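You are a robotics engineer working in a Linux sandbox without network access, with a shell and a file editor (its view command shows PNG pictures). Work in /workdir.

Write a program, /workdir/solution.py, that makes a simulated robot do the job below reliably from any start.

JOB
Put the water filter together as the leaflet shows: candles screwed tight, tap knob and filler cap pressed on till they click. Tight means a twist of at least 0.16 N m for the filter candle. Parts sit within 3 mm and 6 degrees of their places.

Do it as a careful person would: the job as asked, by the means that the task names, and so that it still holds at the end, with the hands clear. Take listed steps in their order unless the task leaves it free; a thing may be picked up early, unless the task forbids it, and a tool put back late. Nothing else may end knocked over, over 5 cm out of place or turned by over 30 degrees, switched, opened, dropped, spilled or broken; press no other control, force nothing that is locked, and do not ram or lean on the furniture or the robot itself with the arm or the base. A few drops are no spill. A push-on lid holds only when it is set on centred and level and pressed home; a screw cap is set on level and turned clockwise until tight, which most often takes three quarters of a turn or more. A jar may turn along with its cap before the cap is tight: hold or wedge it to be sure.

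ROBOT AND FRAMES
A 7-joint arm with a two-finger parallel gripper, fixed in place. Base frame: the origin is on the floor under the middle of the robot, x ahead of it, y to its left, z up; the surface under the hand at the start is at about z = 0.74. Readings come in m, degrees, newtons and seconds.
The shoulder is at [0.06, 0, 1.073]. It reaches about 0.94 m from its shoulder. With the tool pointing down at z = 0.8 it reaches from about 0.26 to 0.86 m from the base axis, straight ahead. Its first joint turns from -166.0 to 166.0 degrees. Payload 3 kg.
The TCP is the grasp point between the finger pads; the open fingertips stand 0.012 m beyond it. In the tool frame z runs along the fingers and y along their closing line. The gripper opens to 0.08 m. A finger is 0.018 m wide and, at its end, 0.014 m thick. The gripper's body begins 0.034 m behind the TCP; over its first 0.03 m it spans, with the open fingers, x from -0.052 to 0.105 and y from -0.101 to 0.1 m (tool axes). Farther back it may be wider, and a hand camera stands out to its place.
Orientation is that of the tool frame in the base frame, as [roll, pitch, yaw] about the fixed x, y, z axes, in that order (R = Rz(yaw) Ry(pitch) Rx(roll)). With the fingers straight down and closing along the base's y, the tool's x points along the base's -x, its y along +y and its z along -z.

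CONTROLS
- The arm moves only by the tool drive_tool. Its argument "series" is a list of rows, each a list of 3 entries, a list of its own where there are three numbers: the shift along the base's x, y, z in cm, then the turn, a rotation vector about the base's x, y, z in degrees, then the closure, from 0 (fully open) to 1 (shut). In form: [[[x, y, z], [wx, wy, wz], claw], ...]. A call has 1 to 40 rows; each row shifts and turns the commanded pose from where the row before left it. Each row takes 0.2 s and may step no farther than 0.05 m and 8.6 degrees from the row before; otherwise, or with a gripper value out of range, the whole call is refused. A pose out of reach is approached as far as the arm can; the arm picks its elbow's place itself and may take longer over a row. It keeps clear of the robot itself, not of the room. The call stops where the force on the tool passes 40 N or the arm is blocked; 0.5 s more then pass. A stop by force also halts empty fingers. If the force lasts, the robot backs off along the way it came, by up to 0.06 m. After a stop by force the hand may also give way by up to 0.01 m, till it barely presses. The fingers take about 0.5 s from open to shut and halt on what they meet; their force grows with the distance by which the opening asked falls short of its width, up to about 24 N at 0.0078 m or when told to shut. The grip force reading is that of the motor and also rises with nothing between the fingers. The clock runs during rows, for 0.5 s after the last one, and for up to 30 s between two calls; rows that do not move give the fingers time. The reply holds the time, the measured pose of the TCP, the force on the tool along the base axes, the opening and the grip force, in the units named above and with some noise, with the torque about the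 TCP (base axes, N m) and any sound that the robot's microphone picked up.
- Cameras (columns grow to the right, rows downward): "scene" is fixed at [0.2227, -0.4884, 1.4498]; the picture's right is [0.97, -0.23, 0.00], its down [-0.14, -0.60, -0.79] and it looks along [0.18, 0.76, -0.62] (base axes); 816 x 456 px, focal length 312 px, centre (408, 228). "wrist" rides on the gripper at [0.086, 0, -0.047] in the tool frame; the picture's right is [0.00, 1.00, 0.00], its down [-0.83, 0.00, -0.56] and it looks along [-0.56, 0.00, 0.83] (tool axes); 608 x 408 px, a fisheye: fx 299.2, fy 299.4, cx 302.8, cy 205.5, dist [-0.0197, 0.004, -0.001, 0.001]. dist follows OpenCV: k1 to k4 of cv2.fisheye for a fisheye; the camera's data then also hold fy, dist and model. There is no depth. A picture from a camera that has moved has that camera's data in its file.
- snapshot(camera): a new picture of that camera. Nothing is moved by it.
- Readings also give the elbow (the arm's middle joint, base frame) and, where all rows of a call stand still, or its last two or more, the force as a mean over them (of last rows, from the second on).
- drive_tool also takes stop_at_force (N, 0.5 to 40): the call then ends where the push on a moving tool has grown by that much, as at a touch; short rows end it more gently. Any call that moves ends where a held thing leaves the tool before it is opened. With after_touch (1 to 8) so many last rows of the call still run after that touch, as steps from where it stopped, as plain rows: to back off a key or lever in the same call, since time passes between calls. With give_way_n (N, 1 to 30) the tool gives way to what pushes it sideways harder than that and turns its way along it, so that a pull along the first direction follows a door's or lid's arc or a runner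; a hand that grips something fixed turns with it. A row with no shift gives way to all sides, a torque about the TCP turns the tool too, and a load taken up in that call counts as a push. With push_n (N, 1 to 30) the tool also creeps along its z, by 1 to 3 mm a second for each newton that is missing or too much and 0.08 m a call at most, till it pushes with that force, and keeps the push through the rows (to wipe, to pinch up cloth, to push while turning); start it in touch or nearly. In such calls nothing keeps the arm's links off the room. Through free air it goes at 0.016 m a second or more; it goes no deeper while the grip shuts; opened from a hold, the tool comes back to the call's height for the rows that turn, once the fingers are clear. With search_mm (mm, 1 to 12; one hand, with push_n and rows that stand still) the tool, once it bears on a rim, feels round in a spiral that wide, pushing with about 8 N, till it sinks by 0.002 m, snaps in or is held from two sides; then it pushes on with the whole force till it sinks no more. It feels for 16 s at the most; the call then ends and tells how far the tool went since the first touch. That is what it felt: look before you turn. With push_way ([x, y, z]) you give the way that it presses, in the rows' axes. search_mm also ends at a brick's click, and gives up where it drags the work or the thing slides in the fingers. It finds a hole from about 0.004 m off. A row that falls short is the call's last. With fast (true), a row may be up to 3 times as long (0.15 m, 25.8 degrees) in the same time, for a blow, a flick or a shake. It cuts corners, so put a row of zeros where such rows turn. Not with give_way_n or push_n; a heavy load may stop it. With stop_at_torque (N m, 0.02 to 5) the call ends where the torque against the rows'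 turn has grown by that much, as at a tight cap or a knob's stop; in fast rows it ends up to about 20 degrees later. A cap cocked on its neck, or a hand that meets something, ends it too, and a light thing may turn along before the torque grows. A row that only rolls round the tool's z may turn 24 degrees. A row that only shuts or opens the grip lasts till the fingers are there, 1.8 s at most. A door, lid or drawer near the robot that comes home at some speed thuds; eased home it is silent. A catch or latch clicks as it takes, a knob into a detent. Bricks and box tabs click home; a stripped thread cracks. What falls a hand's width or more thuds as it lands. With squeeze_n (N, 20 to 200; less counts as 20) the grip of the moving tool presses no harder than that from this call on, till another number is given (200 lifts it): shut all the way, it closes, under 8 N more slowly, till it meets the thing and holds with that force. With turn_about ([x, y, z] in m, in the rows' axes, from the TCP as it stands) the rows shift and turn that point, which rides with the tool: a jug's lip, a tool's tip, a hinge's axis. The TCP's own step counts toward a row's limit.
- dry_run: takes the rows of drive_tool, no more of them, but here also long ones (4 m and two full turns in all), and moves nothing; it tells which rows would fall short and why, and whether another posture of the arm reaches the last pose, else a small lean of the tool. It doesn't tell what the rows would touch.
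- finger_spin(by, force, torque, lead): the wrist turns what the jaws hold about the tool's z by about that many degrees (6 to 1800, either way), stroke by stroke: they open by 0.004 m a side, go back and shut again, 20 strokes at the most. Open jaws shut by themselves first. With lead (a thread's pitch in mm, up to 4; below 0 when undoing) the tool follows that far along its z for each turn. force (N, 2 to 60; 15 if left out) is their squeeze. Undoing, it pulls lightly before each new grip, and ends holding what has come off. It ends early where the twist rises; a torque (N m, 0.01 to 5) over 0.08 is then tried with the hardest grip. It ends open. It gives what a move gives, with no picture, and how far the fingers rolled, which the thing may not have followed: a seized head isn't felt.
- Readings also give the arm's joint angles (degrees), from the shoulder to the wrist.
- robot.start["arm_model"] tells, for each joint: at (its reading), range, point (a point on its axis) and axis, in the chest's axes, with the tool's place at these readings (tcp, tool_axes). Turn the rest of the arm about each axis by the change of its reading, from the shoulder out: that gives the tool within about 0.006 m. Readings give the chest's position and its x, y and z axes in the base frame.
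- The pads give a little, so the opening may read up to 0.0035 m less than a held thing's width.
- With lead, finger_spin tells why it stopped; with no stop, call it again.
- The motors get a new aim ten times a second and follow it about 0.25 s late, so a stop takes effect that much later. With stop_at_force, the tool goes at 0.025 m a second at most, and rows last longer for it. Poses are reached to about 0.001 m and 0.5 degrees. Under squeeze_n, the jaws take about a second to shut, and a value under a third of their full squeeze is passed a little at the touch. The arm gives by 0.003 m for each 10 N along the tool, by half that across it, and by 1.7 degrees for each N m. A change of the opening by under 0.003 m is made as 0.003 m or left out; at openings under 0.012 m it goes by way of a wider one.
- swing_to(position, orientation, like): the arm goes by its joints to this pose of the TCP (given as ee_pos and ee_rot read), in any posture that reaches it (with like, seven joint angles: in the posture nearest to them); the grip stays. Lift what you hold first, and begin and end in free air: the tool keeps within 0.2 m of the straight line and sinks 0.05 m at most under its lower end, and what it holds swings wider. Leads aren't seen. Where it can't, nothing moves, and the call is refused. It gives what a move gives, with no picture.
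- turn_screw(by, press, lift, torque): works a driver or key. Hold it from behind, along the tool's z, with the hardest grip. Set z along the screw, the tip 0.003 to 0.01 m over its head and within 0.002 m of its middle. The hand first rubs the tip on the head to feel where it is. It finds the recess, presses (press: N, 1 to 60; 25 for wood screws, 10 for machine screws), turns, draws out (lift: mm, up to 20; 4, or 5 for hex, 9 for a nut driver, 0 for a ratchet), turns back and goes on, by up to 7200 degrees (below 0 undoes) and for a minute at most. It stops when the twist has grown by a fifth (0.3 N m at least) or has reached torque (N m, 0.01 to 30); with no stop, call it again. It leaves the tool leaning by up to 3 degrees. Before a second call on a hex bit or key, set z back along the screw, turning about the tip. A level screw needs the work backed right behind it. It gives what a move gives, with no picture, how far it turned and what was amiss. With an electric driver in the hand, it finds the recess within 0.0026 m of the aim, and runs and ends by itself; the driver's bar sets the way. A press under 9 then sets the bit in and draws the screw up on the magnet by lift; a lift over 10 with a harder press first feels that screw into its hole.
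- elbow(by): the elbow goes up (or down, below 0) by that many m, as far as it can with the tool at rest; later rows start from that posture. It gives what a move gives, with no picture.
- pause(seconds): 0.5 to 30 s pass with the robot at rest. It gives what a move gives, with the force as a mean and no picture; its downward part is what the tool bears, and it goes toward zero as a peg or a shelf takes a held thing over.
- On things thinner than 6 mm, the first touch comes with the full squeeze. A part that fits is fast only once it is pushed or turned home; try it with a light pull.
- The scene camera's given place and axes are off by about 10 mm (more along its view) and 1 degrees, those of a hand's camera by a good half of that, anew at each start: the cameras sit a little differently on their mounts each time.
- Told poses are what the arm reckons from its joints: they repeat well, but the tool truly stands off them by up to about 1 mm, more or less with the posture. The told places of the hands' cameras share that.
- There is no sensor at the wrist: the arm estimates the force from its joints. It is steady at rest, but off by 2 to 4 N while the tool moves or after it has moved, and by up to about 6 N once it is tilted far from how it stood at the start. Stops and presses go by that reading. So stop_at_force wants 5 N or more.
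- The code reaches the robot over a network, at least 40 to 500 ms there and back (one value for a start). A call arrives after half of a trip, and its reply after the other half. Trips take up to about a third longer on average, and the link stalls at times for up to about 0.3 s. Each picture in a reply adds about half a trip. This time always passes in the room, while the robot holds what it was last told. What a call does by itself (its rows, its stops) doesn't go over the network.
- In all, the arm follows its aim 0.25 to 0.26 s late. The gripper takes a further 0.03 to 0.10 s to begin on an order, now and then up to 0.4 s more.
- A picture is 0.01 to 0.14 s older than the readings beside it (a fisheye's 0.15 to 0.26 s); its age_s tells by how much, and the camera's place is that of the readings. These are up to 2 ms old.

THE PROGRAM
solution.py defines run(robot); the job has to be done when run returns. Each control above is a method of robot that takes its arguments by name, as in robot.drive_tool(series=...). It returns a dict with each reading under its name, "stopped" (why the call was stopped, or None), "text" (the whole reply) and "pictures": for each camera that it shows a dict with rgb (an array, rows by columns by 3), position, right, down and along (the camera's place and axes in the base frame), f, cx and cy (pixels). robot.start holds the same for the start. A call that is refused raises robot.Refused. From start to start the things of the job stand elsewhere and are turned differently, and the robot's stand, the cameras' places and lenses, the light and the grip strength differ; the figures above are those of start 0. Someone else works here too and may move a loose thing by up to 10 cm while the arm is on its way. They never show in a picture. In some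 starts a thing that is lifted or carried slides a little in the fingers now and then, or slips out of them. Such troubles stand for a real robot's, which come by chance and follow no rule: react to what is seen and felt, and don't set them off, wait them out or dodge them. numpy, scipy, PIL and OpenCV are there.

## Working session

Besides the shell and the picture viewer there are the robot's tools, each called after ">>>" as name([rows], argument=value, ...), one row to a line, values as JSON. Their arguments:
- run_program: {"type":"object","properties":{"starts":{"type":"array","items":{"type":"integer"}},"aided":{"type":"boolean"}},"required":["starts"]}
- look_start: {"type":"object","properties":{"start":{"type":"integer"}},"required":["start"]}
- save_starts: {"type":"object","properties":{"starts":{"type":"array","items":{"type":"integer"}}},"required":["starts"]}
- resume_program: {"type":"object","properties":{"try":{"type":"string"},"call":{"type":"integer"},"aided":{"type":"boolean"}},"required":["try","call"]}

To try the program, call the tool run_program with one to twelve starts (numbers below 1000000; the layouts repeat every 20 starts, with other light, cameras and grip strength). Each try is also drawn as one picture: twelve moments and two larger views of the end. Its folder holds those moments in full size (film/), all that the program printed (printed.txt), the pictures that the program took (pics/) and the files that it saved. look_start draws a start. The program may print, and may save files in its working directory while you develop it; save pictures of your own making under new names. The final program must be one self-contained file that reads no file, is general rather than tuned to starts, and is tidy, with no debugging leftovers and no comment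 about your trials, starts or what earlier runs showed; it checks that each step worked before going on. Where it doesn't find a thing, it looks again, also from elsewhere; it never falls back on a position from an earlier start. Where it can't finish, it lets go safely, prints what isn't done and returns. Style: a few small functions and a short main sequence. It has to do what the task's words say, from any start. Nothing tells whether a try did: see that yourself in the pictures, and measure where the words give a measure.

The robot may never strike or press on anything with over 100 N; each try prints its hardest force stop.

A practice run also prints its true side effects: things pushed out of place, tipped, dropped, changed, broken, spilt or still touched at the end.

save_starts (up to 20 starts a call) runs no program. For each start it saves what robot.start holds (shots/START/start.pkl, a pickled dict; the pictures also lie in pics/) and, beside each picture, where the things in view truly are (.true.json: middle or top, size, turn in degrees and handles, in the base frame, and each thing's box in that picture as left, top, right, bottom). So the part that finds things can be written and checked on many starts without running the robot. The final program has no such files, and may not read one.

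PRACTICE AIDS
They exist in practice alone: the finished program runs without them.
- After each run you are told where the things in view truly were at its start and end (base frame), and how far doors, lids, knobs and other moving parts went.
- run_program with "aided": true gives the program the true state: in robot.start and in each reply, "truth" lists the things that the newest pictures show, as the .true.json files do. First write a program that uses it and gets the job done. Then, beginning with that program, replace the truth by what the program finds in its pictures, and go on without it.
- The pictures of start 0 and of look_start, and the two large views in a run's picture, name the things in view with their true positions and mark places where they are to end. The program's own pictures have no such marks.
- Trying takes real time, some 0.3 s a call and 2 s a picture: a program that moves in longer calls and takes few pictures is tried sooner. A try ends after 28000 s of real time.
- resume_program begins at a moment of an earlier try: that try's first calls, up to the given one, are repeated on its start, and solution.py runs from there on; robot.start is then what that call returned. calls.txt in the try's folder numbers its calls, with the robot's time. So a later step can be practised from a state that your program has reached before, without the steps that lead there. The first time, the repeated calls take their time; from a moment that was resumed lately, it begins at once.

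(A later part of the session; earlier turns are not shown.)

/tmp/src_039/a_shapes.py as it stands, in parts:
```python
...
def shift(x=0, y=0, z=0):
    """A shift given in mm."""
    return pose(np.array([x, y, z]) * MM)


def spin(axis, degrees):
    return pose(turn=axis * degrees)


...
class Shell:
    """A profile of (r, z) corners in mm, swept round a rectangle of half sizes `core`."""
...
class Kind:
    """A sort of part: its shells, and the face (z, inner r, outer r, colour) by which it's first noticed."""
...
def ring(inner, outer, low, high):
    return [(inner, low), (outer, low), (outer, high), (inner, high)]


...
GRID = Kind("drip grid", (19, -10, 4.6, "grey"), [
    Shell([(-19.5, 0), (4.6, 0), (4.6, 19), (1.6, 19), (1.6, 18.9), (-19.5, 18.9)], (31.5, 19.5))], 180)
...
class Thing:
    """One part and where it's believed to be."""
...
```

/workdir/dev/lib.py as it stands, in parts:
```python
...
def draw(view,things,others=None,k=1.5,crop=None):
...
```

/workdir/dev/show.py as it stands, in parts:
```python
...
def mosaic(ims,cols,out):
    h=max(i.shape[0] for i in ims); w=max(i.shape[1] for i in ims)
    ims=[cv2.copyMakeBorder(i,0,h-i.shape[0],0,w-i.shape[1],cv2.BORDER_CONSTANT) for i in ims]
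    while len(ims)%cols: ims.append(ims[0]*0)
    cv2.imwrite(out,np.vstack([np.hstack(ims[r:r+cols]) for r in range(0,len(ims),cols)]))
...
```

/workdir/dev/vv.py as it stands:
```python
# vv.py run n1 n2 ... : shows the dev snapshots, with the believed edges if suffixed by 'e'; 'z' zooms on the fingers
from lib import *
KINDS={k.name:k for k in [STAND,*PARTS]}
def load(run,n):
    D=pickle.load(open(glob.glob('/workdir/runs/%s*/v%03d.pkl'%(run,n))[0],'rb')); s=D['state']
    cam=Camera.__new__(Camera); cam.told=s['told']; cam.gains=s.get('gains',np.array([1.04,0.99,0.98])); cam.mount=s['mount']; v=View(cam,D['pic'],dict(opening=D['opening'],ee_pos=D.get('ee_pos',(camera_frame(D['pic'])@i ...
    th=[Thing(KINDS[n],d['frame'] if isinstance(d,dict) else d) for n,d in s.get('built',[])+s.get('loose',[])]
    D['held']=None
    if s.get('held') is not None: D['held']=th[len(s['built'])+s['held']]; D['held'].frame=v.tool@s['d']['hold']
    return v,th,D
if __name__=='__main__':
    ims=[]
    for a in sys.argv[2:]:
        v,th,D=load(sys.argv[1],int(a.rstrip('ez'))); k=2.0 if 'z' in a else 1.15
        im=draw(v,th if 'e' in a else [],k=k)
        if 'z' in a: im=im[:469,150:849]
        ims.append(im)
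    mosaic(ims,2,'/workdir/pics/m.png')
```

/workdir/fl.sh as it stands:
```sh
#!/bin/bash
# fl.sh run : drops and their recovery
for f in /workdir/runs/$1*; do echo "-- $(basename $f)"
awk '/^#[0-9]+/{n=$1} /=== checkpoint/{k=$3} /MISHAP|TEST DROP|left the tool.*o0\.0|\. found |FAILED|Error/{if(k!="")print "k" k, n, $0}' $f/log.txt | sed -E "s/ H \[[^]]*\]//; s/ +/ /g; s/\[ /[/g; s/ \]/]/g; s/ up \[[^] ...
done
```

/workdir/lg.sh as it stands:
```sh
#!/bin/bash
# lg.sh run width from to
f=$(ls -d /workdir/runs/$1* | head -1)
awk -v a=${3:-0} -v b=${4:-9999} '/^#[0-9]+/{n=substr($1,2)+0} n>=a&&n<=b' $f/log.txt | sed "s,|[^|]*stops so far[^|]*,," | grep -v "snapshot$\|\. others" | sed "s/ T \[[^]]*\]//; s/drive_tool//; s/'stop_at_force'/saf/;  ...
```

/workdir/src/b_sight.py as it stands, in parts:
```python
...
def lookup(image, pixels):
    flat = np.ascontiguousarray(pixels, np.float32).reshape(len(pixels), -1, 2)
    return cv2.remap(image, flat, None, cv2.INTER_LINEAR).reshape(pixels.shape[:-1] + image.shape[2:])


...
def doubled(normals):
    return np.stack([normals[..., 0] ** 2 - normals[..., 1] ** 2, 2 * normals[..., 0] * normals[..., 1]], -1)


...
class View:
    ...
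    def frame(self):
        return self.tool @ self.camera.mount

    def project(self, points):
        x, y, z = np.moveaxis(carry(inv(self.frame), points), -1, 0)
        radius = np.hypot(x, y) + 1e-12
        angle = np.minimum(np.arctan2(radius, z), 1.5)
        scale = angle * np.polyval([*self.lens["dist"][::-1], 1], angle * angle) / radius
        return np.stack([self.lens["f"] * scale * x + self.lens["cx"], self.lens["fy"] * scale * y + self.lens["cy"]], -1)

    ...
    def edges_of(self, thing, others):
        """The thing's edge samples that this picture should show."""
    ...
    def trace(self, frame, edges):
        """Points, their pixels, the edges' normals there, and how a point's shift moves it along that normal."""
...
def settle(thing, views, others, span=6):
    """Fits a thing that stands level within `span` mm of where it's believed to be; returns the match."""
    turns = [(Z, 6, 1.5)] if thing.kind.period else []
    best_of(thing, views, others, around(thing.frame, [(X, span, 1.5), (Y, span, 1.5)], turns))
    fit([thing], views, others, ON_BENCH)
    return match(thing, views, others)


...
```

>>> run_program(starts=[82,83,84,85,86,87,88,89], aided=true)

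```text
start 82: the program ran to its end; ended at 223 s after 100 calls; force stops 0; side effects: none; picture: runs/040_start82/film.png
truly, at the start (base frame, m): drip dish middle [0.315, 0.495, 0.747], turned -12.0 degrees; drip grid middle [0.423, 0.366, 0.749], turned -45.0 degrees; clear lower tank middle [0.206, 0.706, 0.79], turned -46.0 degrees; mineral cartridge middle [0.348, 0.616, 0.778], turned -38.0 degrees; blue upper tank middle [0.391, 0.839, 0.778], turned -19.0 degrees; red sealing washer middle [0.52, 0.37, 0.744], turned -42.0 degrees; red sealing washer middle [0.595, 0.301, 0.744], turned -45.0 degrees; red sealing washer middle [0.685, 0.241, 0.744], turned -41.0 degrees; filter cover middle [0.723, 0.43, 0.762], turned -54.0 degrees; green filler sieve middle [0.494, 0.283, 0.755], turned -60.0 degrees; blue tap knob middle [0.601, 0.152, 0.749], turned -46.0 degrees; filter candle middle [0.604, 0.373, 0.777], turned -56.0 degrees; filter candle middle [0.662, 0.324, 0.777], turned -48.0 degrees; filter candle middle [0.731, 0.274, 0.777], turned -54.0 degrees; blue filler cap middle [0.577, 0.232, 0.754], turned -39.0 degrees
truly, at the end (base frame, m): drip dish middle [0.448, 0.504, 0.754], turned -45.0 degrees; drip grid middle [0.448, 0.504, 0.76], turned -46.0 degrees; clear lower tank middle [0.206, 0.706, 0.79], turned -46.0 degrees; mineral cartridge middle [0.348, 0.616, 0.778], turned -38.0 degrees; blue upper tank middle [0.391, 0.839, 0.778], turned -19.0 degrees; red sealing washer middle [0.52, 0.37, 0.744], turned -42.0 degrees; red sealing washer middle [0.595, 0.301, 0.744], turned -45.0 degrees; red sealing washer middle [0.685, 0.241, 0.744], turned -41.0 degrees; filter cover middle [0.723, 0.43,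 0.762], turned -54.0 degrees; green filler sieve middle [0.494, 0.283, 0.755], turned -60.0 degrees; blue tap knob middle [0.601, 0.152, 0.749], turned -46.0 degrees; filter candle middle [0.604, 0.373, 0.777], turned -56.0 degrees; filter candle middle [0.662, 0.324, 0.777], turned -48.0 degrees; filter candle middle [0.731, 0.274, 0.777], turned -54.0 degrees; blue filler cap middle [0.577, 0.232, 0.754], turned -39.0 degrees
DONE

start 83: the program ran to its end; ended at 246 s after 100 calls; force stops 0; side effects: none; picture: runs/040_start83/film.png
truly, at the start (base frame, m): drip dish middle [0.31, 0.455, 0.747], turned -48.0 degrees; drip grid middle [0.415, 0.398, 0.749], turned -50.0 degrees; clear lower tank middle [0.212, 0.692, 0.79], turned -41.0 degrees; mineral cartridge middle [0.274, 0.551, 0.778], turned -54.0 degrees; blue upper tank middle [0.438, 0.819, 0.778], turned -40.0 degrees; red sealing washer middle [0.554, 0.346, 0.744], turned -65.0 degrees; red sealing washer middle [0.607, 0.31, 0.744], turned -44.0 degrees; red sealing washer middle [0.693, 0.23, 0.744], turned -23.0 degrees; filter cover middle [0.783, 0.422, 0.762], turned -56.0 degrees; green filler sieve middle [0.484, 0.31, 0.755], turned -44.0 degrees; blue tap knob middle [0.664, 0.185, 0.749], turned -39.0 degrees; filter candle middle [0.573, 0.415, 0.777], turned -30.0 degrees; filter candle middle [0.66, 0.369, 0.777], turned -44.0 degrees; filter candle middle [0.733, 0.275, 0.777], turned -33.0 degrees; blue filler cap middle [0.558, 0.234, 0.754], turned -52.0 degrees; filter stand middle [0.488, 0.544, 0.785], turned -45.0 degrees
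truly, at the end (base frame, m): drip dish middle [0.448, 0.503, 0.754], turned -44.0 degrees; drip grid middle [0.448, 0.503, 0.76], turned -44.0 degrees; clear lower tank middle [0.212, 0.692, 0.79], turned -41.0 degrees; mineral cartridge middle [0.274, 0.551, 0.778], turned -54.0 degrees; blue upper tank middle [0.438, 0.819, 0.778], turned -40.0 degrees; red sealing washer middle [0.554, 0.346, 0.744], turned -65.0 degrees; red sealing washer middle [0.607, 0.31, 0.744], turned -44.0 degrees; red sealing washer middle [0.693, 0.23, 0.744], turned -23.0 degrees; filter cover middle [0.783, 0.422, 0.762], turned -56.0 degrees; green filler sieve middle [0.484, 0.31, 0.755], turned -44.0 degrees; blue tap knob middle [0.664, 0.185, 0.749], turned -39.0 degrees; filter candle middle [0.573, 0.415, 0.777], turned -30.0 degrees; filter candle middle [0.66, 0.369, 0.777], turned -44.0 degrees; filter candle middle [0.733, 0.275, 0.777], turned -33.0 degrees; blue filler cap middle [0.558, 0.234, 0.754], turned -52.0 degrees; filter stand middle [0.488, 0.544, 0.785], turned -45.0 degrees
DONE

start 84: the program ran to its end; ended at 173 s after 77 calls; force stops 0; side effects: none; picture: runs/040_start84/film.png
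truly, at the start (base frame, m): drip dish middle [0.334, 0.459, 0.747], turned -23.0 degrees; drip grid middle [0.395, 0.371, 0.749], turned -38.0 degrees; clear lower tank middle [0.222, 0.682, 0.79], turned -34.0 degrees; mineral cartridge middle [0.258, 0.52, 0.778], turned -35.0 degrees; blue upper tank middle [0.394, 0.783, 0.778], turned -59.0 degrees; red sealing washer middle [0.517, 0.357, 0.744], turned -25.0 degrees; red sealing washer middle [0.599, 0.304, 0.744], turned -33.0 degrees; red sealing washer middle [0.645, 0.204, 0.744], turned -44.0 degrees; filter cover middle [0.782, 0.454, 0.762], turned -47.0 degrees; green filler sieve middle [0.459, 0.313, 0.755], turned -52.0 degrees; blue tap knob middle [0.696, 0.236, 0.749], turned -9.0 degrees; filter candle middle [0.607, 0.414, 0.777], turned -58.0 degrees; filter candle middle [0.652, 0.347, 0.777], turned -52.0 degrees; filter candle middle [0.749, 0.271, 0.777], turned -40.0 degrees; blue filler cap middle [0.549, 0.254, 0.754], turned -47.0 degrees
truly, at the end (base frame, m): drip dish middle [0.446, 0.504, 0.754], turned -45.0 degrees; drip grid middle [0.446, 0.504, 0.76], turned -46.0 degrees; clear lower tank middle [0.222, 0.682, 0.79], turned -34.0 degrees; mineral cartridge middle [0.258, 0.52, 0.778], turned -35.0 degrees; blue upper tank middle [0.394, 0.783, 0.778], turned -59.0 degrees; red sealing washer middle [0.517, 0.357, 0.744], turned -25.0 degrees; red sealing washer middle [0.599, 0.304, 0.744], turned -33.0 degrees; red sealing washer middle [0.645, 0.204, 0.744], turned -44.0 degrees; filter cover middle [0.782, 0.454, 0.762], turned -47.0 degrees; green filler sieve middle [0.459, 0.313, 0.755], turned -52.0 degrees; blue tap knob middle [0.696, 0.236, 0.749],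 turned -9.0 degrees; filter candle middle [0.607, 0.414, 0.777], turned -58.0 degrees; filter candle middle [0.652, 0.347, 0.777], turned -52.0 degrees; filter candle middle [0.749, 0.271, 0.777], turned -40.0 degrees; blue filler cap middle [0.549, 0.254, 0.754], turned -47.0 degrees
DONE

start 85: the program ran to its end; ended at 225 s after 99 calls; force stops 0; side effects: none; picture: runs/040_start85/film.png
truly, at the start (base frame, m): drip dish middle [0.332, 0.461, 0.747], turned -58.0 degrees; drip grid middle [0.441, 0.379, 0.749], turned -50.0 degrees; clear lower tank middle [0.193, 0.676, 0.79], turned -57.0 degrees; mineral cartridge middle [0.276, 0.538, 0.778], turned -38.0 degrees; blue upper tank middle [0.383, 0.784, 0.778], turned -65.0 degrees; red sealing washer middle [0.536, 0.336, 0.744], turned -46.0 degrees; red sealing washer middle [0.618, 0.316, 0.744], turned -41.0 degrees; red sealing washer middle [0.611, 0.249, 0.744], turned -45.0 degrees; filter cover middle [0.765, 0.475, 0.762], turned -18.0 degrees; green filler sieve middle [0.483, 0.288, 0.755], turned -39.0 degrees; blue tap knob middle [0.668, 0.2, 0.749], turned -45.0 degrees; filter candle middle [0.576, 0.405, 0.777], turned -67.0 degrees; filter candle middle [0.663, 0.358, 0.777], turned -57.0 degrees; filter candle middle [0.705, 0.296, 0.777], turned -20.0 degrees; blue filler cap middle [0.544, 0.229, 0.754], turned -49.0 degrees; filter stand middle [0.488, 0.545, 0.785], turned -45.0 degrees
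truly, at the end (base frame, m): drip dish middle [0.446, 0.504, 0.754], turned -45.0 degrees; drip grid middle [0.446, 0.504, 0.76], turned -45.0 degrees; clear lower tank middle [0.193, 0.676, 0.79], turned -57.0 degrees; mineral cartridge middle [0.276, 0.538, 0.778], turned -38.0 degrees; blue upper tank middle [0.383, 0.784, 0.778], turned -65.0 degrees; red sealing washer middle [0.536, 0.336, 0.744], turned -46.0 degrees; red sealing washer middle [0.618, 0.316, 0.744], turned -41.0 degrees; red sealing washer middle [0.611, 0.249, 0.744], turned -45.0 degrees; filter cover middle [0.765, 0.475, 0.762], turned -18.0 degrees; green filler sieve middle [0.483, 0.288, 0.755], turned -39.0 degrees; blue tap knob middle [0.668, 0.2, 0.749], turned -45.0 degrees; filter candle middle [0.576, 0.405, 0.777], turned -67.0 degrees; filter candle middle [0.663, 0.358, 0.777], turned -57.0 degrees; filter candle middle [0.705, 0.296, 0.777], turned -20.0 degrees; blue filler cap middle [0.544, 0.229, 0.754], turned -49.0 degrees; filter stand middle [0.488, 0.545, 0.785], turned -45.0 degrees
DONE

start 86: the program ran to its end; ended at 352 s after 143 calls; force stops 0; side effects: none; picture: runs/040_start86/film.png
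truly, at the start (base frame, m): drip dish middle [0.327, 0.456, 0.747], turned -33.0 degrees; drip grid middle [0.43, 0.364, 0.749], turned -53.0 degrees; clear lower tank middle [0.206, 0.69, 0.79], turned -24.0 degrees; mineral cartridge middle [0.272, 0.53, 0.778], turned -47.0 degrees; blue upper tank middle [0.409, 0.819, 0.778], turned -42.0 degrees; red sealing washer middle [0.546, 0.352, 0.744], turned -29.0 degrees; red sealing washer middle [0.59, 0.295, 0.744], turned -43.0 degrees; red sealing washer middle [0.652, 0.28, 0.744], turned -53.0 degrees; filter cover middle [0.774, 0.469, 0.762], turned -38.0 degrees; green filler sieve middle [0.49, 0.289, 0.755], turned -37.0 degrees; blue tap knob middle [0.618, 0.135, 0.749], turned -56.0 degrees; filter candle middle [0.609, 0.394, 0.777], turned -57.0 degrees; filter candle middle [0.667, 0.361, 0.777], turned -64.0 degrees; filter candle middle [0.753, 0.281, 0.777], turned -22.0 degrees; blue filler cap middle [0.543, 0.227, 0.754], turned -43.0 degrees
truly, at the end (base frame, m): drip dish middle [0.447, 0.504, 0.754], turned -45.0 degrees; drip grid middle [0.421, 0.429, 0.764], turned -38.0 degrees; clear lower tank middle [0.206, 0.69, 0.79], turned -24.0 degrees; mineral cartridge middle [0.272, 0.53, 0.778], turned -47.0 degrees; blue upper tank middle [0.409, 0.819, 0.778], turned -42.0 degrees; red sealing washer middle [0.675, 0.2, 0.744], turned -95.0 degrees; red sealing washer middle [0.589, 0.35, 0.744], turned -81.0 degrees; red sealing washer middle [0.652, 0.28, 0.744], turned -53.0 degrees; filter cover middle [0.774, 0.469, 0.762], turned -38.0 degrees; green filler sieve middle [0.49, 0.289, 0.755], turned -37.0 degrees; blue tap knob middle [0.618, 0.135, 0.749], turned -56.0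 degrees; filter candle middle [0.336, 0.414, 0.777], turned -77.0 degrees; filter candle middle [0.707, 0.361, 0.777], turned -61.0 degrees; filter candle middle [0.753, 0.281, 0.777], turned -22.0 degrees; blue filler cap middle [0.543, 0.227, 0.754], turned -43.0 degrees
SKIPPED 1 the hand has no room to take the drip grid
DONE

start 87: the program ran to its end; ended at 404 s after 185 calls; force stops 0; side effects: none; picture: runs/040_start87/film.png
truly, at the start (base frame, m): drip dish middle [0.348, 0.464, 0.747], turned -57.0 degrees; drip grid middle [0.444, 0.388, 0.749], turned -37.0 degrees; clear lower tank middle [0.188, 0.668, 0.79], turned -53.0 degrees; mineral cartridge middle [0.252, 0.525, 0.778], turned -61.0 degrees; blue upper tank middle [0.39, 0.817, 0.778], turned -39.0 degrees; red sealing washer middle [0.55, 0.354, 0.744], turned -21.0 degrees; red sealing washer middle [0.595, 0.301, 0.744], turned -45.0 degrees; red sealing washer middle [0.678, 0.267, 0.744], turned -48.0 degrees; filter cover middle [0.71, 0.431, 0.762], turned -42.0 degrees; green filler sieve middle [0.474, 0.298, 0.755], turned -48.0 degrees; blue tap knob middle [0.646, 0.144, 0.749], turned -12.0 degrees; filter candle middle [0.586, 0.404, 0.777], turned -32.0 degrees; filter candle middle [0.655, 0.329, 0.777], turned -29.0 degrees; filter candle middle [0.766, 0.275, 0.777], turned -46.0 degrees; blue filler cap middle [0.57, 0.235, 0.754], turned -49.0 degrees
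truly, at the end (base frame, m): drip dish middle [0.447, 0.505, 0.754], turned -45.0 degrees; drip grid middle [0.446, 0.505, 0.76], turned -45.0 degrees; clear lower tank middle [0.188, 0.668, 0.79], turned -53.0 degrees; mineral cartridge middle [0.252, 0.525, 0.778], turned -61.0 degrees; blue upper tank middle [0.39, 0.817, 0.778], turned -39.0 degrees; red sealing washer middle [0.55, 0.354, 0.744], turned -21.0 degrees; red sealing washer middle [0.595, 0.301, 0.744], turned -45.0 degrees; red sealing washer middle [0.345, 0.403, 0.744], turned -82.0 degrees; filter cover middle [0.643, 0.382, 0.762], turned -45.0 degrees; green filler sieve middle [0.474, 0.298, 0.755], turned -48.0 degrees; blue tap knob middle [0.646, 0.144, 0.749], turned -12.0 degrees; filter candle middle [0.685, 0.191, 0.777], turned -142.0 degrees; filter candle middle [0.378, 0.669, 0.777], turned 51.0 degrees; filter candle middle [0.749, 0.254, 0.777], turned -56.0 degrees; blue filler cap middle [0.57, 0.235, 0.754], turned -49.0 degrees
DONE

start 88: the program ran to its end; ended at 274 s after 120 calls; force stops 0; side effects: none; picture: runs/040_start88/film.png
truly, at the start (base frame, m): drip dish middle [0.291, 0.5, 0.747], turned -42.0 degrees; drip grid middle [0.373, 0.419, 0.749], turned -33.0 degrees; clear lower tank middle [0.206, 0.681, 0.79], turned -39.0 degrees; mineral cartridge middle [0.317, 0.59, 0.778], turned -63.0 degrees; blue upper tank middle [0.4, 0.793, 0.778], turned -71.0 degrees; red sealing washer middle [0.546, 0.33, 0.744], turned -49.0 degrees; red sealing washer middle [0.507, 0.271, 0.744], turned -13.0 degrees; red sealing washer middle [0.617, 0.317, 0.744], turned -21.0 degrees; filter cover middle [0.762, 0.395, 0.762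], turned -36.0 degrees; green filler sieve middle [0.441, 0.336, 0.755], turned -58.0 degrees; blue tap knob middle [0.625, 0.193, 0.749], turned -42.0 degrees; filter candle middle [0.573, 0.416, 0.777], turned -43.0 degrees; filter candle middle [0.618, 0.46, 0.777], turned -61.0 degrees; filter candle middle [0.701, 0.299, 0.777], turned -61.0 degrees; blue filler cap middle [0.557, 0.226, 0.754], turned -46.0 degrees
truly, at the end (base frame, m): drip dish middle [0.446, 0.504, 0.754], turned -45.0 degrees; drip grid middle [0.447, 0.504, 0.76], turned -45.0 degrees; clear lower tank middle [0.206, 0.681, 0.79], turned -39.0 degrees; mineral cartridge middle [0.317, 0.59, 0.778], turned -63.0 degrees; blue upper tank middle [0.4, 0.793, 0.778], turned -71.0 degrees; red sealing washer middle [0.546, 0.33, 0.744], turned -49.0 degrees; red sealing washer middle [0.507, 0.271, 0.744], turned -13.0 degrees; red sealing washer middle [0.617, 0.317, 0.744], turned -21.0 degrees; filter cover middle [0.762, 0.395, 0.762], turned -36.0 degrees; green filler sieve middle [0.441, 0.336, 0.755], turned -58.0 degrees; blue tap knob middle [0.625, 0.193, 0.749], turned -42.0 degrees; filter candle middle [0.573, 0.416, 0.777], turned -43.0 degrees; filter candle middle [0.618, 0.46, 0.777], turned -61.0 degrees; filter candle middle [0.701, 0.299, 0.777], turned -61.0 degrees; blue filler cap middle [0.557, 0.226, 0.754], turned -46.0 degrees
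DONE

start 89: the program ran to its end; ended at 282 s after 108 calls; force stops 0; side effects: none; picture: runs/040_start89/film.png
truly, at the start (base frame, m): drip dish middle [0.575, 0.098, 0.747], turned -81.0 degrees; drip grid middle [0.56, -0.023, 0.749], turned -101.0 degrees; clear lower tank middle [0.656, 0.359, 0.79], turned -89.0 degrees; mineral cartridge middle [0.625, 0.193, 0.778], turned -70.0 degrees; blue upper tank middle [0.852, 0.279, 0.778], turned -84.0 degrees; red sealing washer middle [0.712, -0.129, 0.744], turned -104.0 degrees; red sealing washer middle [0.654, -0.184, 0.744], turned -93.0 degrees; red sealing washer middle [0.651, -0.264, 0.744], turned -87.0 degrees; filter cover middle [0.842, -0.272, 0.762], turned -87.0 degrees; green filler sieve middle [0.545, -0.138, 0.755], turned -98.0 degrees; blue tap knob middle [0.602, -0.352, 0.749], turned -98.0 degrees; filter candle middle [0.775, -0.126, 0.777], turned -94.0 degrees; filter candle middle [0.737, -0.229, 0.777], turned -98.0 degrees; filter candle middle [0.674, -0.339, 0.777], turned -77.0 degrees; blue filler cap middle [0.566, -0.247, 0.754], turned -86.0 degrees; filter stand middle [0.73, 0.04, 0.785], turned -90.0 degrees
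truly, at the end (base frame, m): drip dish middle [0.672, 0.04, 0.754], turned -90.0 degrees; drip grid middle [0.672, 0.041, 0.76], turned -90.0 degrees; clear lower tank middle [0.656, 0.359, 0.79], turned -89.0 degrees; mineral cartridge middle [0.625, 0.193, 0.778], turned -70.0 degrees; blue upper tank middle [0.852, 0.279, 0.778], turned -84.0 degrees; red sealing washer middle [0.712, -0.129, 0.744], turned -104.0 degrees; red sealing washer middle [0.654, -0.184, 0.744], turned -93.0 degrees; red sealing washer middle [0.651, -0.264, 0.744], turned -87.0 degrees; filter cover middle [0.842, -0.272, 0.762], turned -87.0 degrees; green filler sieve middle [0.545, -0.138, 0.755], turned -98.0 degrees; blue tap knob middle [0.602, -0.352, 0.749], turned -98.0 degrees; filter candle middle [0.775, -0.126, 0.777], turned -94.0 degrees; filter candle middle [0.737, -0.229, 0.777], turned -98.0 degrees; filter candle middle [0.674, -0.339, 0.777], turned -77.0 degrees; blue filler cap middle [0.566, -0.247, 0.754], turned -86.0 degrees; filter stand middle [0.73, 0.04, 0.785], turned -90.0 degrees
DONE
```

```bash
cd /workdir; W=120 ./fl.sh 040; ./lg.sh 040_start86 170 50 200 | grep -E "found|fallen|MISHAP|FAILED|checkpoint|DROP|seated" | head -30
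```

```text
-- 040_start82
k0 #30 DROP dish|k0 #31 MISHAP dish|k0 #41 f dish m84 S [-82 -188 -0] err [0 0 -0] tilt 0|k1 #67 DROP grid|k1 #68 MISHAP grid|k1 #78 f grid m97 S [44 -196 0] err [-0 0 -0] tilt 180|
-- 040_start83
k0 #30 DROP dish|k0 #31 MISHAP dish|k0 #43 f dish m81 S [-13 -126 12] err [0 -0 0] tilt 0|k1 #70 DROP grid|k1 #71 MISHAP grid|k1 #81 f grid m84 S [43 -177 0] err [0 0 0] tilt 0|
-- 040_start84
k0 #30 DROP dish|k0 #31 MISHAP dish|k1 #43 DROP grid|k1 #44 MISHAP grid|k1 #54 f grid m84 S [37 -184 -0] err [0 0 0] tilt 0|
-- 040_start85
k0 #30 DROP dish|k0 #31 MISHAP dish|k0 #43 f dish m80 S [-15 -129 12] err [-1 0 -0] tilt 0|k1 #70 DROP grid|k1 #71 MISHAP grid|k1 #81 f grid m86 S [72 -179 0] err [-0 0 0] tilt 0|
-- 040_start86
k0 #31 DROP dish|k0 #32 MISHAP dish|k0 #42 f dish m75 S [-15 -132 12] err [0 0 -0] tilt 0|k1 #75 DROP grid|k1 #76 MISHAP grid|k1 #86 f grid m85 S [79 -27 24] err [134 69 8] tilt 90|k1 #139 FAILED step 1 the hand has no room to take the drip grid|
-- 040_start87
k0 #28 DROP dish|k0 #29 MISHAP dish|k0 #41 f dish m82 S [-35 -178 0] err [0 -0 -1] tilt 0|k1 #67 DROP grid|k1 #68 MISHAP grid|k1 #80 f grid m1 S [256 63 9] err [297 -22 -1] tilt 28|k1 #152 MISHAP grid|k1 #159 f grid m78 S [29 -126 10] err [1 -0 -0] tilt 28|
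-- 040_start88
k0 #31 DROP dish|k0 #32 MISHAP dish|k0 #44 f dish m84 S [-90 -191 -0] err [0 -0 -0] tilt 0|k1 #72 DROP grid|k1 #73 MISHAP grid|k1 #85 f grid m97 S [3 -194 -0] err [0 0 0] tilt 180|k1 #89 MISHAP grid|k1 #96 f grid m94 S [-83 -215 -0] err [-0 -0 -1] tilt 180|
-- 040_start89
k0 #30 DROP dish|k0 #31 MISHAP dish|k0 #43 f dish m76 S [-25 -151 8] err [-0 -0 -1] tilt 17|k1 #73 DROP grid|k1 #74 MISHAP grid|k1 #84 f grid m97 S [15 -208 0] err [-0 0 -0] tilt 180|
 . seated [-0.1 -0.5 0.5] 0.8 dish m0.55 S [-0.5 -97.9 7.5] up [-0.3 0.8] yaw 0.5 H [9.5 37.7 71.9] err [-0.9 -0.6 0.2] tilt 0
=== checkpoint 1 call 65 cpu 36
#75 TEST DROP drip grid [0.4368, 0.4942, 0.8167]
 . MISHAP grid m0.00 S [-0.7 -96.2 51.6] up [0.2 0.1] yaw 0.3 H [-8.9 0.3 27.9] err [26.1 75.6 36.8] tilt 90
 . seated [1.3 -3.6 -0.3] 1.6 grid m0.01 S [0.8 -101.5 10.2] up [0.7 -1.4] yaw 2.6 H [15.3 -0.6 116.3] err [23.3 70.5 -4.6] tilt 90
 . seated [1.3 -8.7 -2.1] 1.5 grid m0.04 S [0.9 -106.6 8.4] up [1.5 -0.4] yaw 0.8 H [22.8 -2.8 116.4] err [20. 66.9 -6.4] tilt 90
 . fallen 27 grid m0.85 S [79.1 -27.6 24.5] up [10.1 23.5] yaw -20.6 H [83.9 -7.1 168.6] err [134.9 69.2 8.7] tilt 90
 . found drip grid grid m0.85 S [79.1 -27.6 24.5] up [10.1 23.5] yaw -20.6 H [83.9 -7.1 168.6] err [134.9 69.2 8.7] tilt 90
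FAILED step 1 the hand has no room to take the drip grid
=== checkpoint 2 call 141 cpu 57
```

```bash
cd /workdir; ./lg.sh 040_start82 170 60 86 | head -40; ls runs/040_start82 | grep "^v0[5-9]" | tr '\n' ' '; ls runs/040_start86 | grep "^v0[7-9]" | tr '\n' ' '; cat > dev/crop.py <<'EOF'
# crop.py name run:n ... : enlarged crops round the true place of a thing
from vv import *
ims=[]
for a in sys.argv[2:]:
    run,n=a.split(':'); v,th,D=load(run,int(n)); t=[t for t in D['truth'] if sys.argv[1] in t['name']][0]
    c=v.project(np.array([t['centre']]))[0]; k=3; im=draw(v,[],k=k)[::-1,::-1]
    x,y=np.clip((c*k).astype(int),[220,200],[im.shape[1]-220,im.shape[0]-200]); ims.append(im[y-200:y+200,x-220:x+220][::-1,::-1].copy()); print(a,t['tilt'],t.get('size'))
mosaic(ims,3,'/workdir/pics/m.png')
EOF
```

```text
 . confirm rival 0.86 grid m0.86 S [80.3 -211.5 0.] up [0. 0.] yaw -0.1 H [11.4 -1.1 127.2] err [-0.3 0.1 -0.3] tilt 0
#61 {saf: 6} t145 p [0.4123, 0.3566, 0.765] F [-1.4, 1.8, 1.7] o80.1 
 . confirm rival 0.73 grid m0.73 S [79.9 -211.1 0.] up [0. -0.] yaw -0.0 H [-8.9 -0.3 28.2] err [-0.2 0.7 -0.3] tilt 0
 . joint grid m0.75 S [80.1 -211.4 0.] up [0. -0.] yaw -0.2 H [-8.6 -0.5 28.2] err [-0.3 0.3 -0.3] tilt 0
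#63 {} t147 p [0.4123, 0.3566, 0.7649] F [-1.4, 1.7, 1.7] o71.4 
#64 {} t149 p [0.412, 0.3566, 0.7949] F [-2.3, 1.5, -0.9] o71.4 
 . load 0 0.7 px 0.00 grid m0.86 S [79.2 -211.8 30.4] up [0.4 -0.1] yaw 0.2 H [-8.4 0.2 27.6] err [-0.2 0.6 -0.9] tilt 0
#67 TEST DROP drip grid [0.4363, 0.4964, 0.813]
 . TRUE SLIDE drip grid [108.2 -45.8 28.3] tilt 180 at [0.408 0.402 0.749]
 . MISHAP grid m0.00 S [-2.2 -96. 48.4] up [-0.1 0.3] yaw 0.1 H [-8.4 0.2 27.6] err [38.1 104.1 48.1] tilt 180
#69 {} t155 p [0.4359, 0.4957, 0.8629] F [-0.8, 1.4, -1.1] o0.0 
 . seated [1.6 -4.3 1.5] 4.7 grid m0.00 S [1.9 -101. 12.] up [0.3 -4.7] yaw 0.3 H [13.1 -2.7 111.3] err [36.9 97.1 11.7] tilt 180
#71 {} t159 p [0.4363, 0.4966, 0.8633] F [-0.7, 1.9, -0.5] o0.0 
 . seated [-0.2 -8.5 -2.6] 1.4 grid m0.07 S [0. -105.2 7.9] up [0.5 -1.3] yaw 0.1 H [21.5 -3.1 114.2] err [33.1 95.8 7.7] tilt 180
#73 {} t165 p [0.4241, 0.5084, 0.9297] F [-0.6, 1.7, 2.4] o80.1 
#75 {} t169 p [0.4411, 0.4859, 0.9296] F [-0.6, 2.5, -0.8] o80.1 
#77 {} t174 p [0.463, 0.5023, 0.9294] F [-3.0, 1.2, 1.2] o80.1 
 . found drip grid grid m0.97 S [44. -196.9 0.] up [-0. -0.] yaw 12.3 H [-44.1 106.6 189.7] err [-0.6 0.1 -0.3] tilt 180
#79 {} t182 p [0.3969, 0.3889, 0.8657] F [-0.8, 1.5, 2.1] o80.1 
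 . confirm rival 0.99 grid m0.99 S [43.8 -196.8 0.] up [-0. 0.] yaw 12.4 H [8.9 -1.6 127.3] err [-0.7 0.3 -0.3] tilt 180
#81 {saf: 6} t188 p [0.3998, 0.3911, 0.7649] F [-1.8, 0.8, 0.5] o80.1 
#82 {saf: 6} t191 p [0.3987, 0.3907, 0.7643] F [-0.2, 1.7, 1.8] o80.1 
#83 {saf: 6} t194 p [0.399, 0.39, 0.7651] F [-1.9, 1.2, 2.0] o80.1 
 . confirm rival 0.90 grid m0.90 S [43.7 -196.5 0.] up [0. -0.] yaw 12.4 H [-9.4 -0.3 28.5] err [-0.6 0.6 -0.3] tilt 180
 . joint grid m0.94 S [43.7 -196.7 0.] up [-0. -0.] yaw 12.4 H [-9.2 -0.4 28.4] err [-0.6 0.4 -0.3] tilt 180
#85 {} t196 p [0.3993, 0.3898, 0.7651] F [-2.2, 2.3, 1.5] o71.4 
#86 {} t198 p [0.3996, 0.3897, 0.7946] F [-2.5, -0.1, -2.4] o71.4 
v050.pkl v053.pkl v057.pkl v060.pkl v062.pkl v065.pkl v068.pkl v070.pkl v072.pkl v074.pkl v076.pkl v078.pkl v080.pkl v084.pkl v087.pkl v089.pkl v093.pkl v097.pkl v070.pkl v073.pkl v076.pkl v078.pkl v080.pkl v082.pkl v084.pkl v086.pkl v088.pkl v090.pkl v093.pkl v095.pkl v099.pkl 
```

```bash
cd /workdir/dev; python3 crop.py grid 040_start82:60 040_start82:80 040_start82:76 040_start86:82 040_start86:84 040_start87:76
```

```text
040_start82:60 0 [0.072, 0.048, 0.019]
040_start82:80 180 [0.072, 0.048, 0.019]
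040_start82:76 180 [0.072, 0.048, 0.019]
040_start86:82 90 [0.072, 0.048, 0.019]
040_start86:84 90 [0.072, 0.048, 0.019]
040_start87:76 28 [0.072, 0.048, 0.019]
```

View /workdir/pics/m.png

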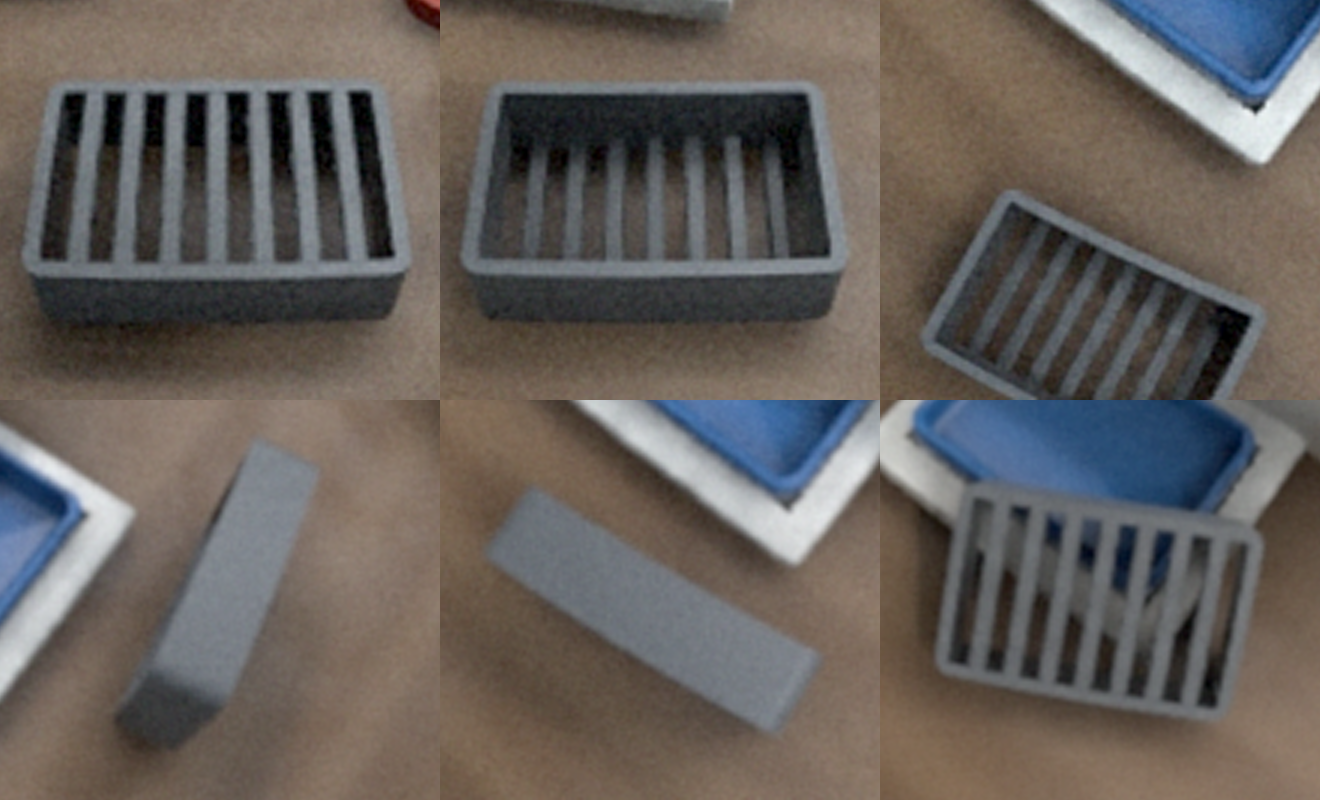

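```bash
cd /workdir/dev; cat > t_bars.py <<'EOF'
from vv import *
def grid(p,w,t,ri=1.6):
    return Kind("drip grid",(19,-10,4.6,"grey"),[Shell(ring(ri,4.6,0,19),(31.5,19.5)),*(Shell([(-w/2,19-t),(0,19-t),(0,19),(-w/2,19)],(w/2,21),shift(x*p)) for x in range(-3,4))],180)
L=[load('040_start82',n) for n in (60,62)]+[load('040_start83',57)]
def score(k):
    out=[]
    for v,th,D in L:
        g=[t for t in th if t.kind is GRID][0]; o=[t for t in th if t is not g]; t=Thing(k,g.frame); settle(t,[v],o,3)
        e=v.edges_of(t,o); _,px,n,_=v.trace(t.frame,e); out.append((lookup(v.field,px)*doubled(n)).sum(1).mean())
    return np.round(out,3)
for p in (8.0,8.25,8.5,8.75): print(p,score(grid(p,3.5,2)))
for w in (2.8,3.2,3.6,4): print('w',w,score(grid(8.5,w,2)))
for t in (0.5,1.5,2,3,4): print('t',t,score(grid(8.5,3.4,t)))
v,th,D=L[0]; g=[t for t in th if t.kind is GRID][0]; t=Thing(grid(8.5,3.4,2),g.frame); settle(t,[v],[],3)
v2,th2,D=load('040_start82',80); g=[t for t in th2 if t.kind is GRID][0]; t2=Thing(t.kind,g.frame@shift(z=19)@spin(X,180)); settle(t2,[v2],[],3)
mosaic([draw(v,[t],k=5,crop=8),draw(v2,[t2],k=5,crop=8)],2,'/workdir/pics/m.png')
EOF
ls ../runs/040_start83 | grep "^v0[5-6]" | tr '\n' ' '; sed -i "s/'040_start83',57/'040_start83',63/" t_bars.py; python3 t_bars.py
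```

```text
v051.pkl v053.pkl v055.pkl v059.pkl v062.pkl v065.pkl v068.pkl Traceback (most recent call last):
  File "/workdir/dev/t_bars.py", line 4, in <module>
    L=[load('040_start82',n) for n in (60,62)]+[load('040_start83',63)]
                                                ~~~~^^^^^^^^^^^^^^^^^^
  File "/workdir/dev/vv.py", line 5, in load
    D=pickle.load(open(glob.glob('/workdir/runs/%s*/v%03d.pkl'%(run,n))[0],'rb')); s=D['state']
                       ~~~~~~~~~~~~~~~~~~~~~~~~~~~~~~~~~~~~~~~~~~~~~~~~^^^
IndexError: list index out of range
```

```bash
cd /workdir/dev; sed -i "s/'040_start83',63/'040_start83',62/" t_bars.py; python3 t_bars.py
```

```text
8.0 [0.572 0.518 0.613]
8.25 [0.656 0.6   0.737]
8.5 [0.805 0.776 0.813]
8.75 [0.818 0.804 0.829]
w 2.8 [0.8   0.693 0.812]
w 3.2 [0.81  0.73  0.813]
w 3.6 [0.803 0.793 0.811]
w 4 [0.794 0.807 0.805]
t 0.5 [0.823 0.739 0.833]
t 1.5 [0.818 0.739 0.822]
t 2 [0.808 0.753 0.811]
t 3 [0.822 0.798 0.832]
t 4 [0.82  0.779 0.83 ]
```

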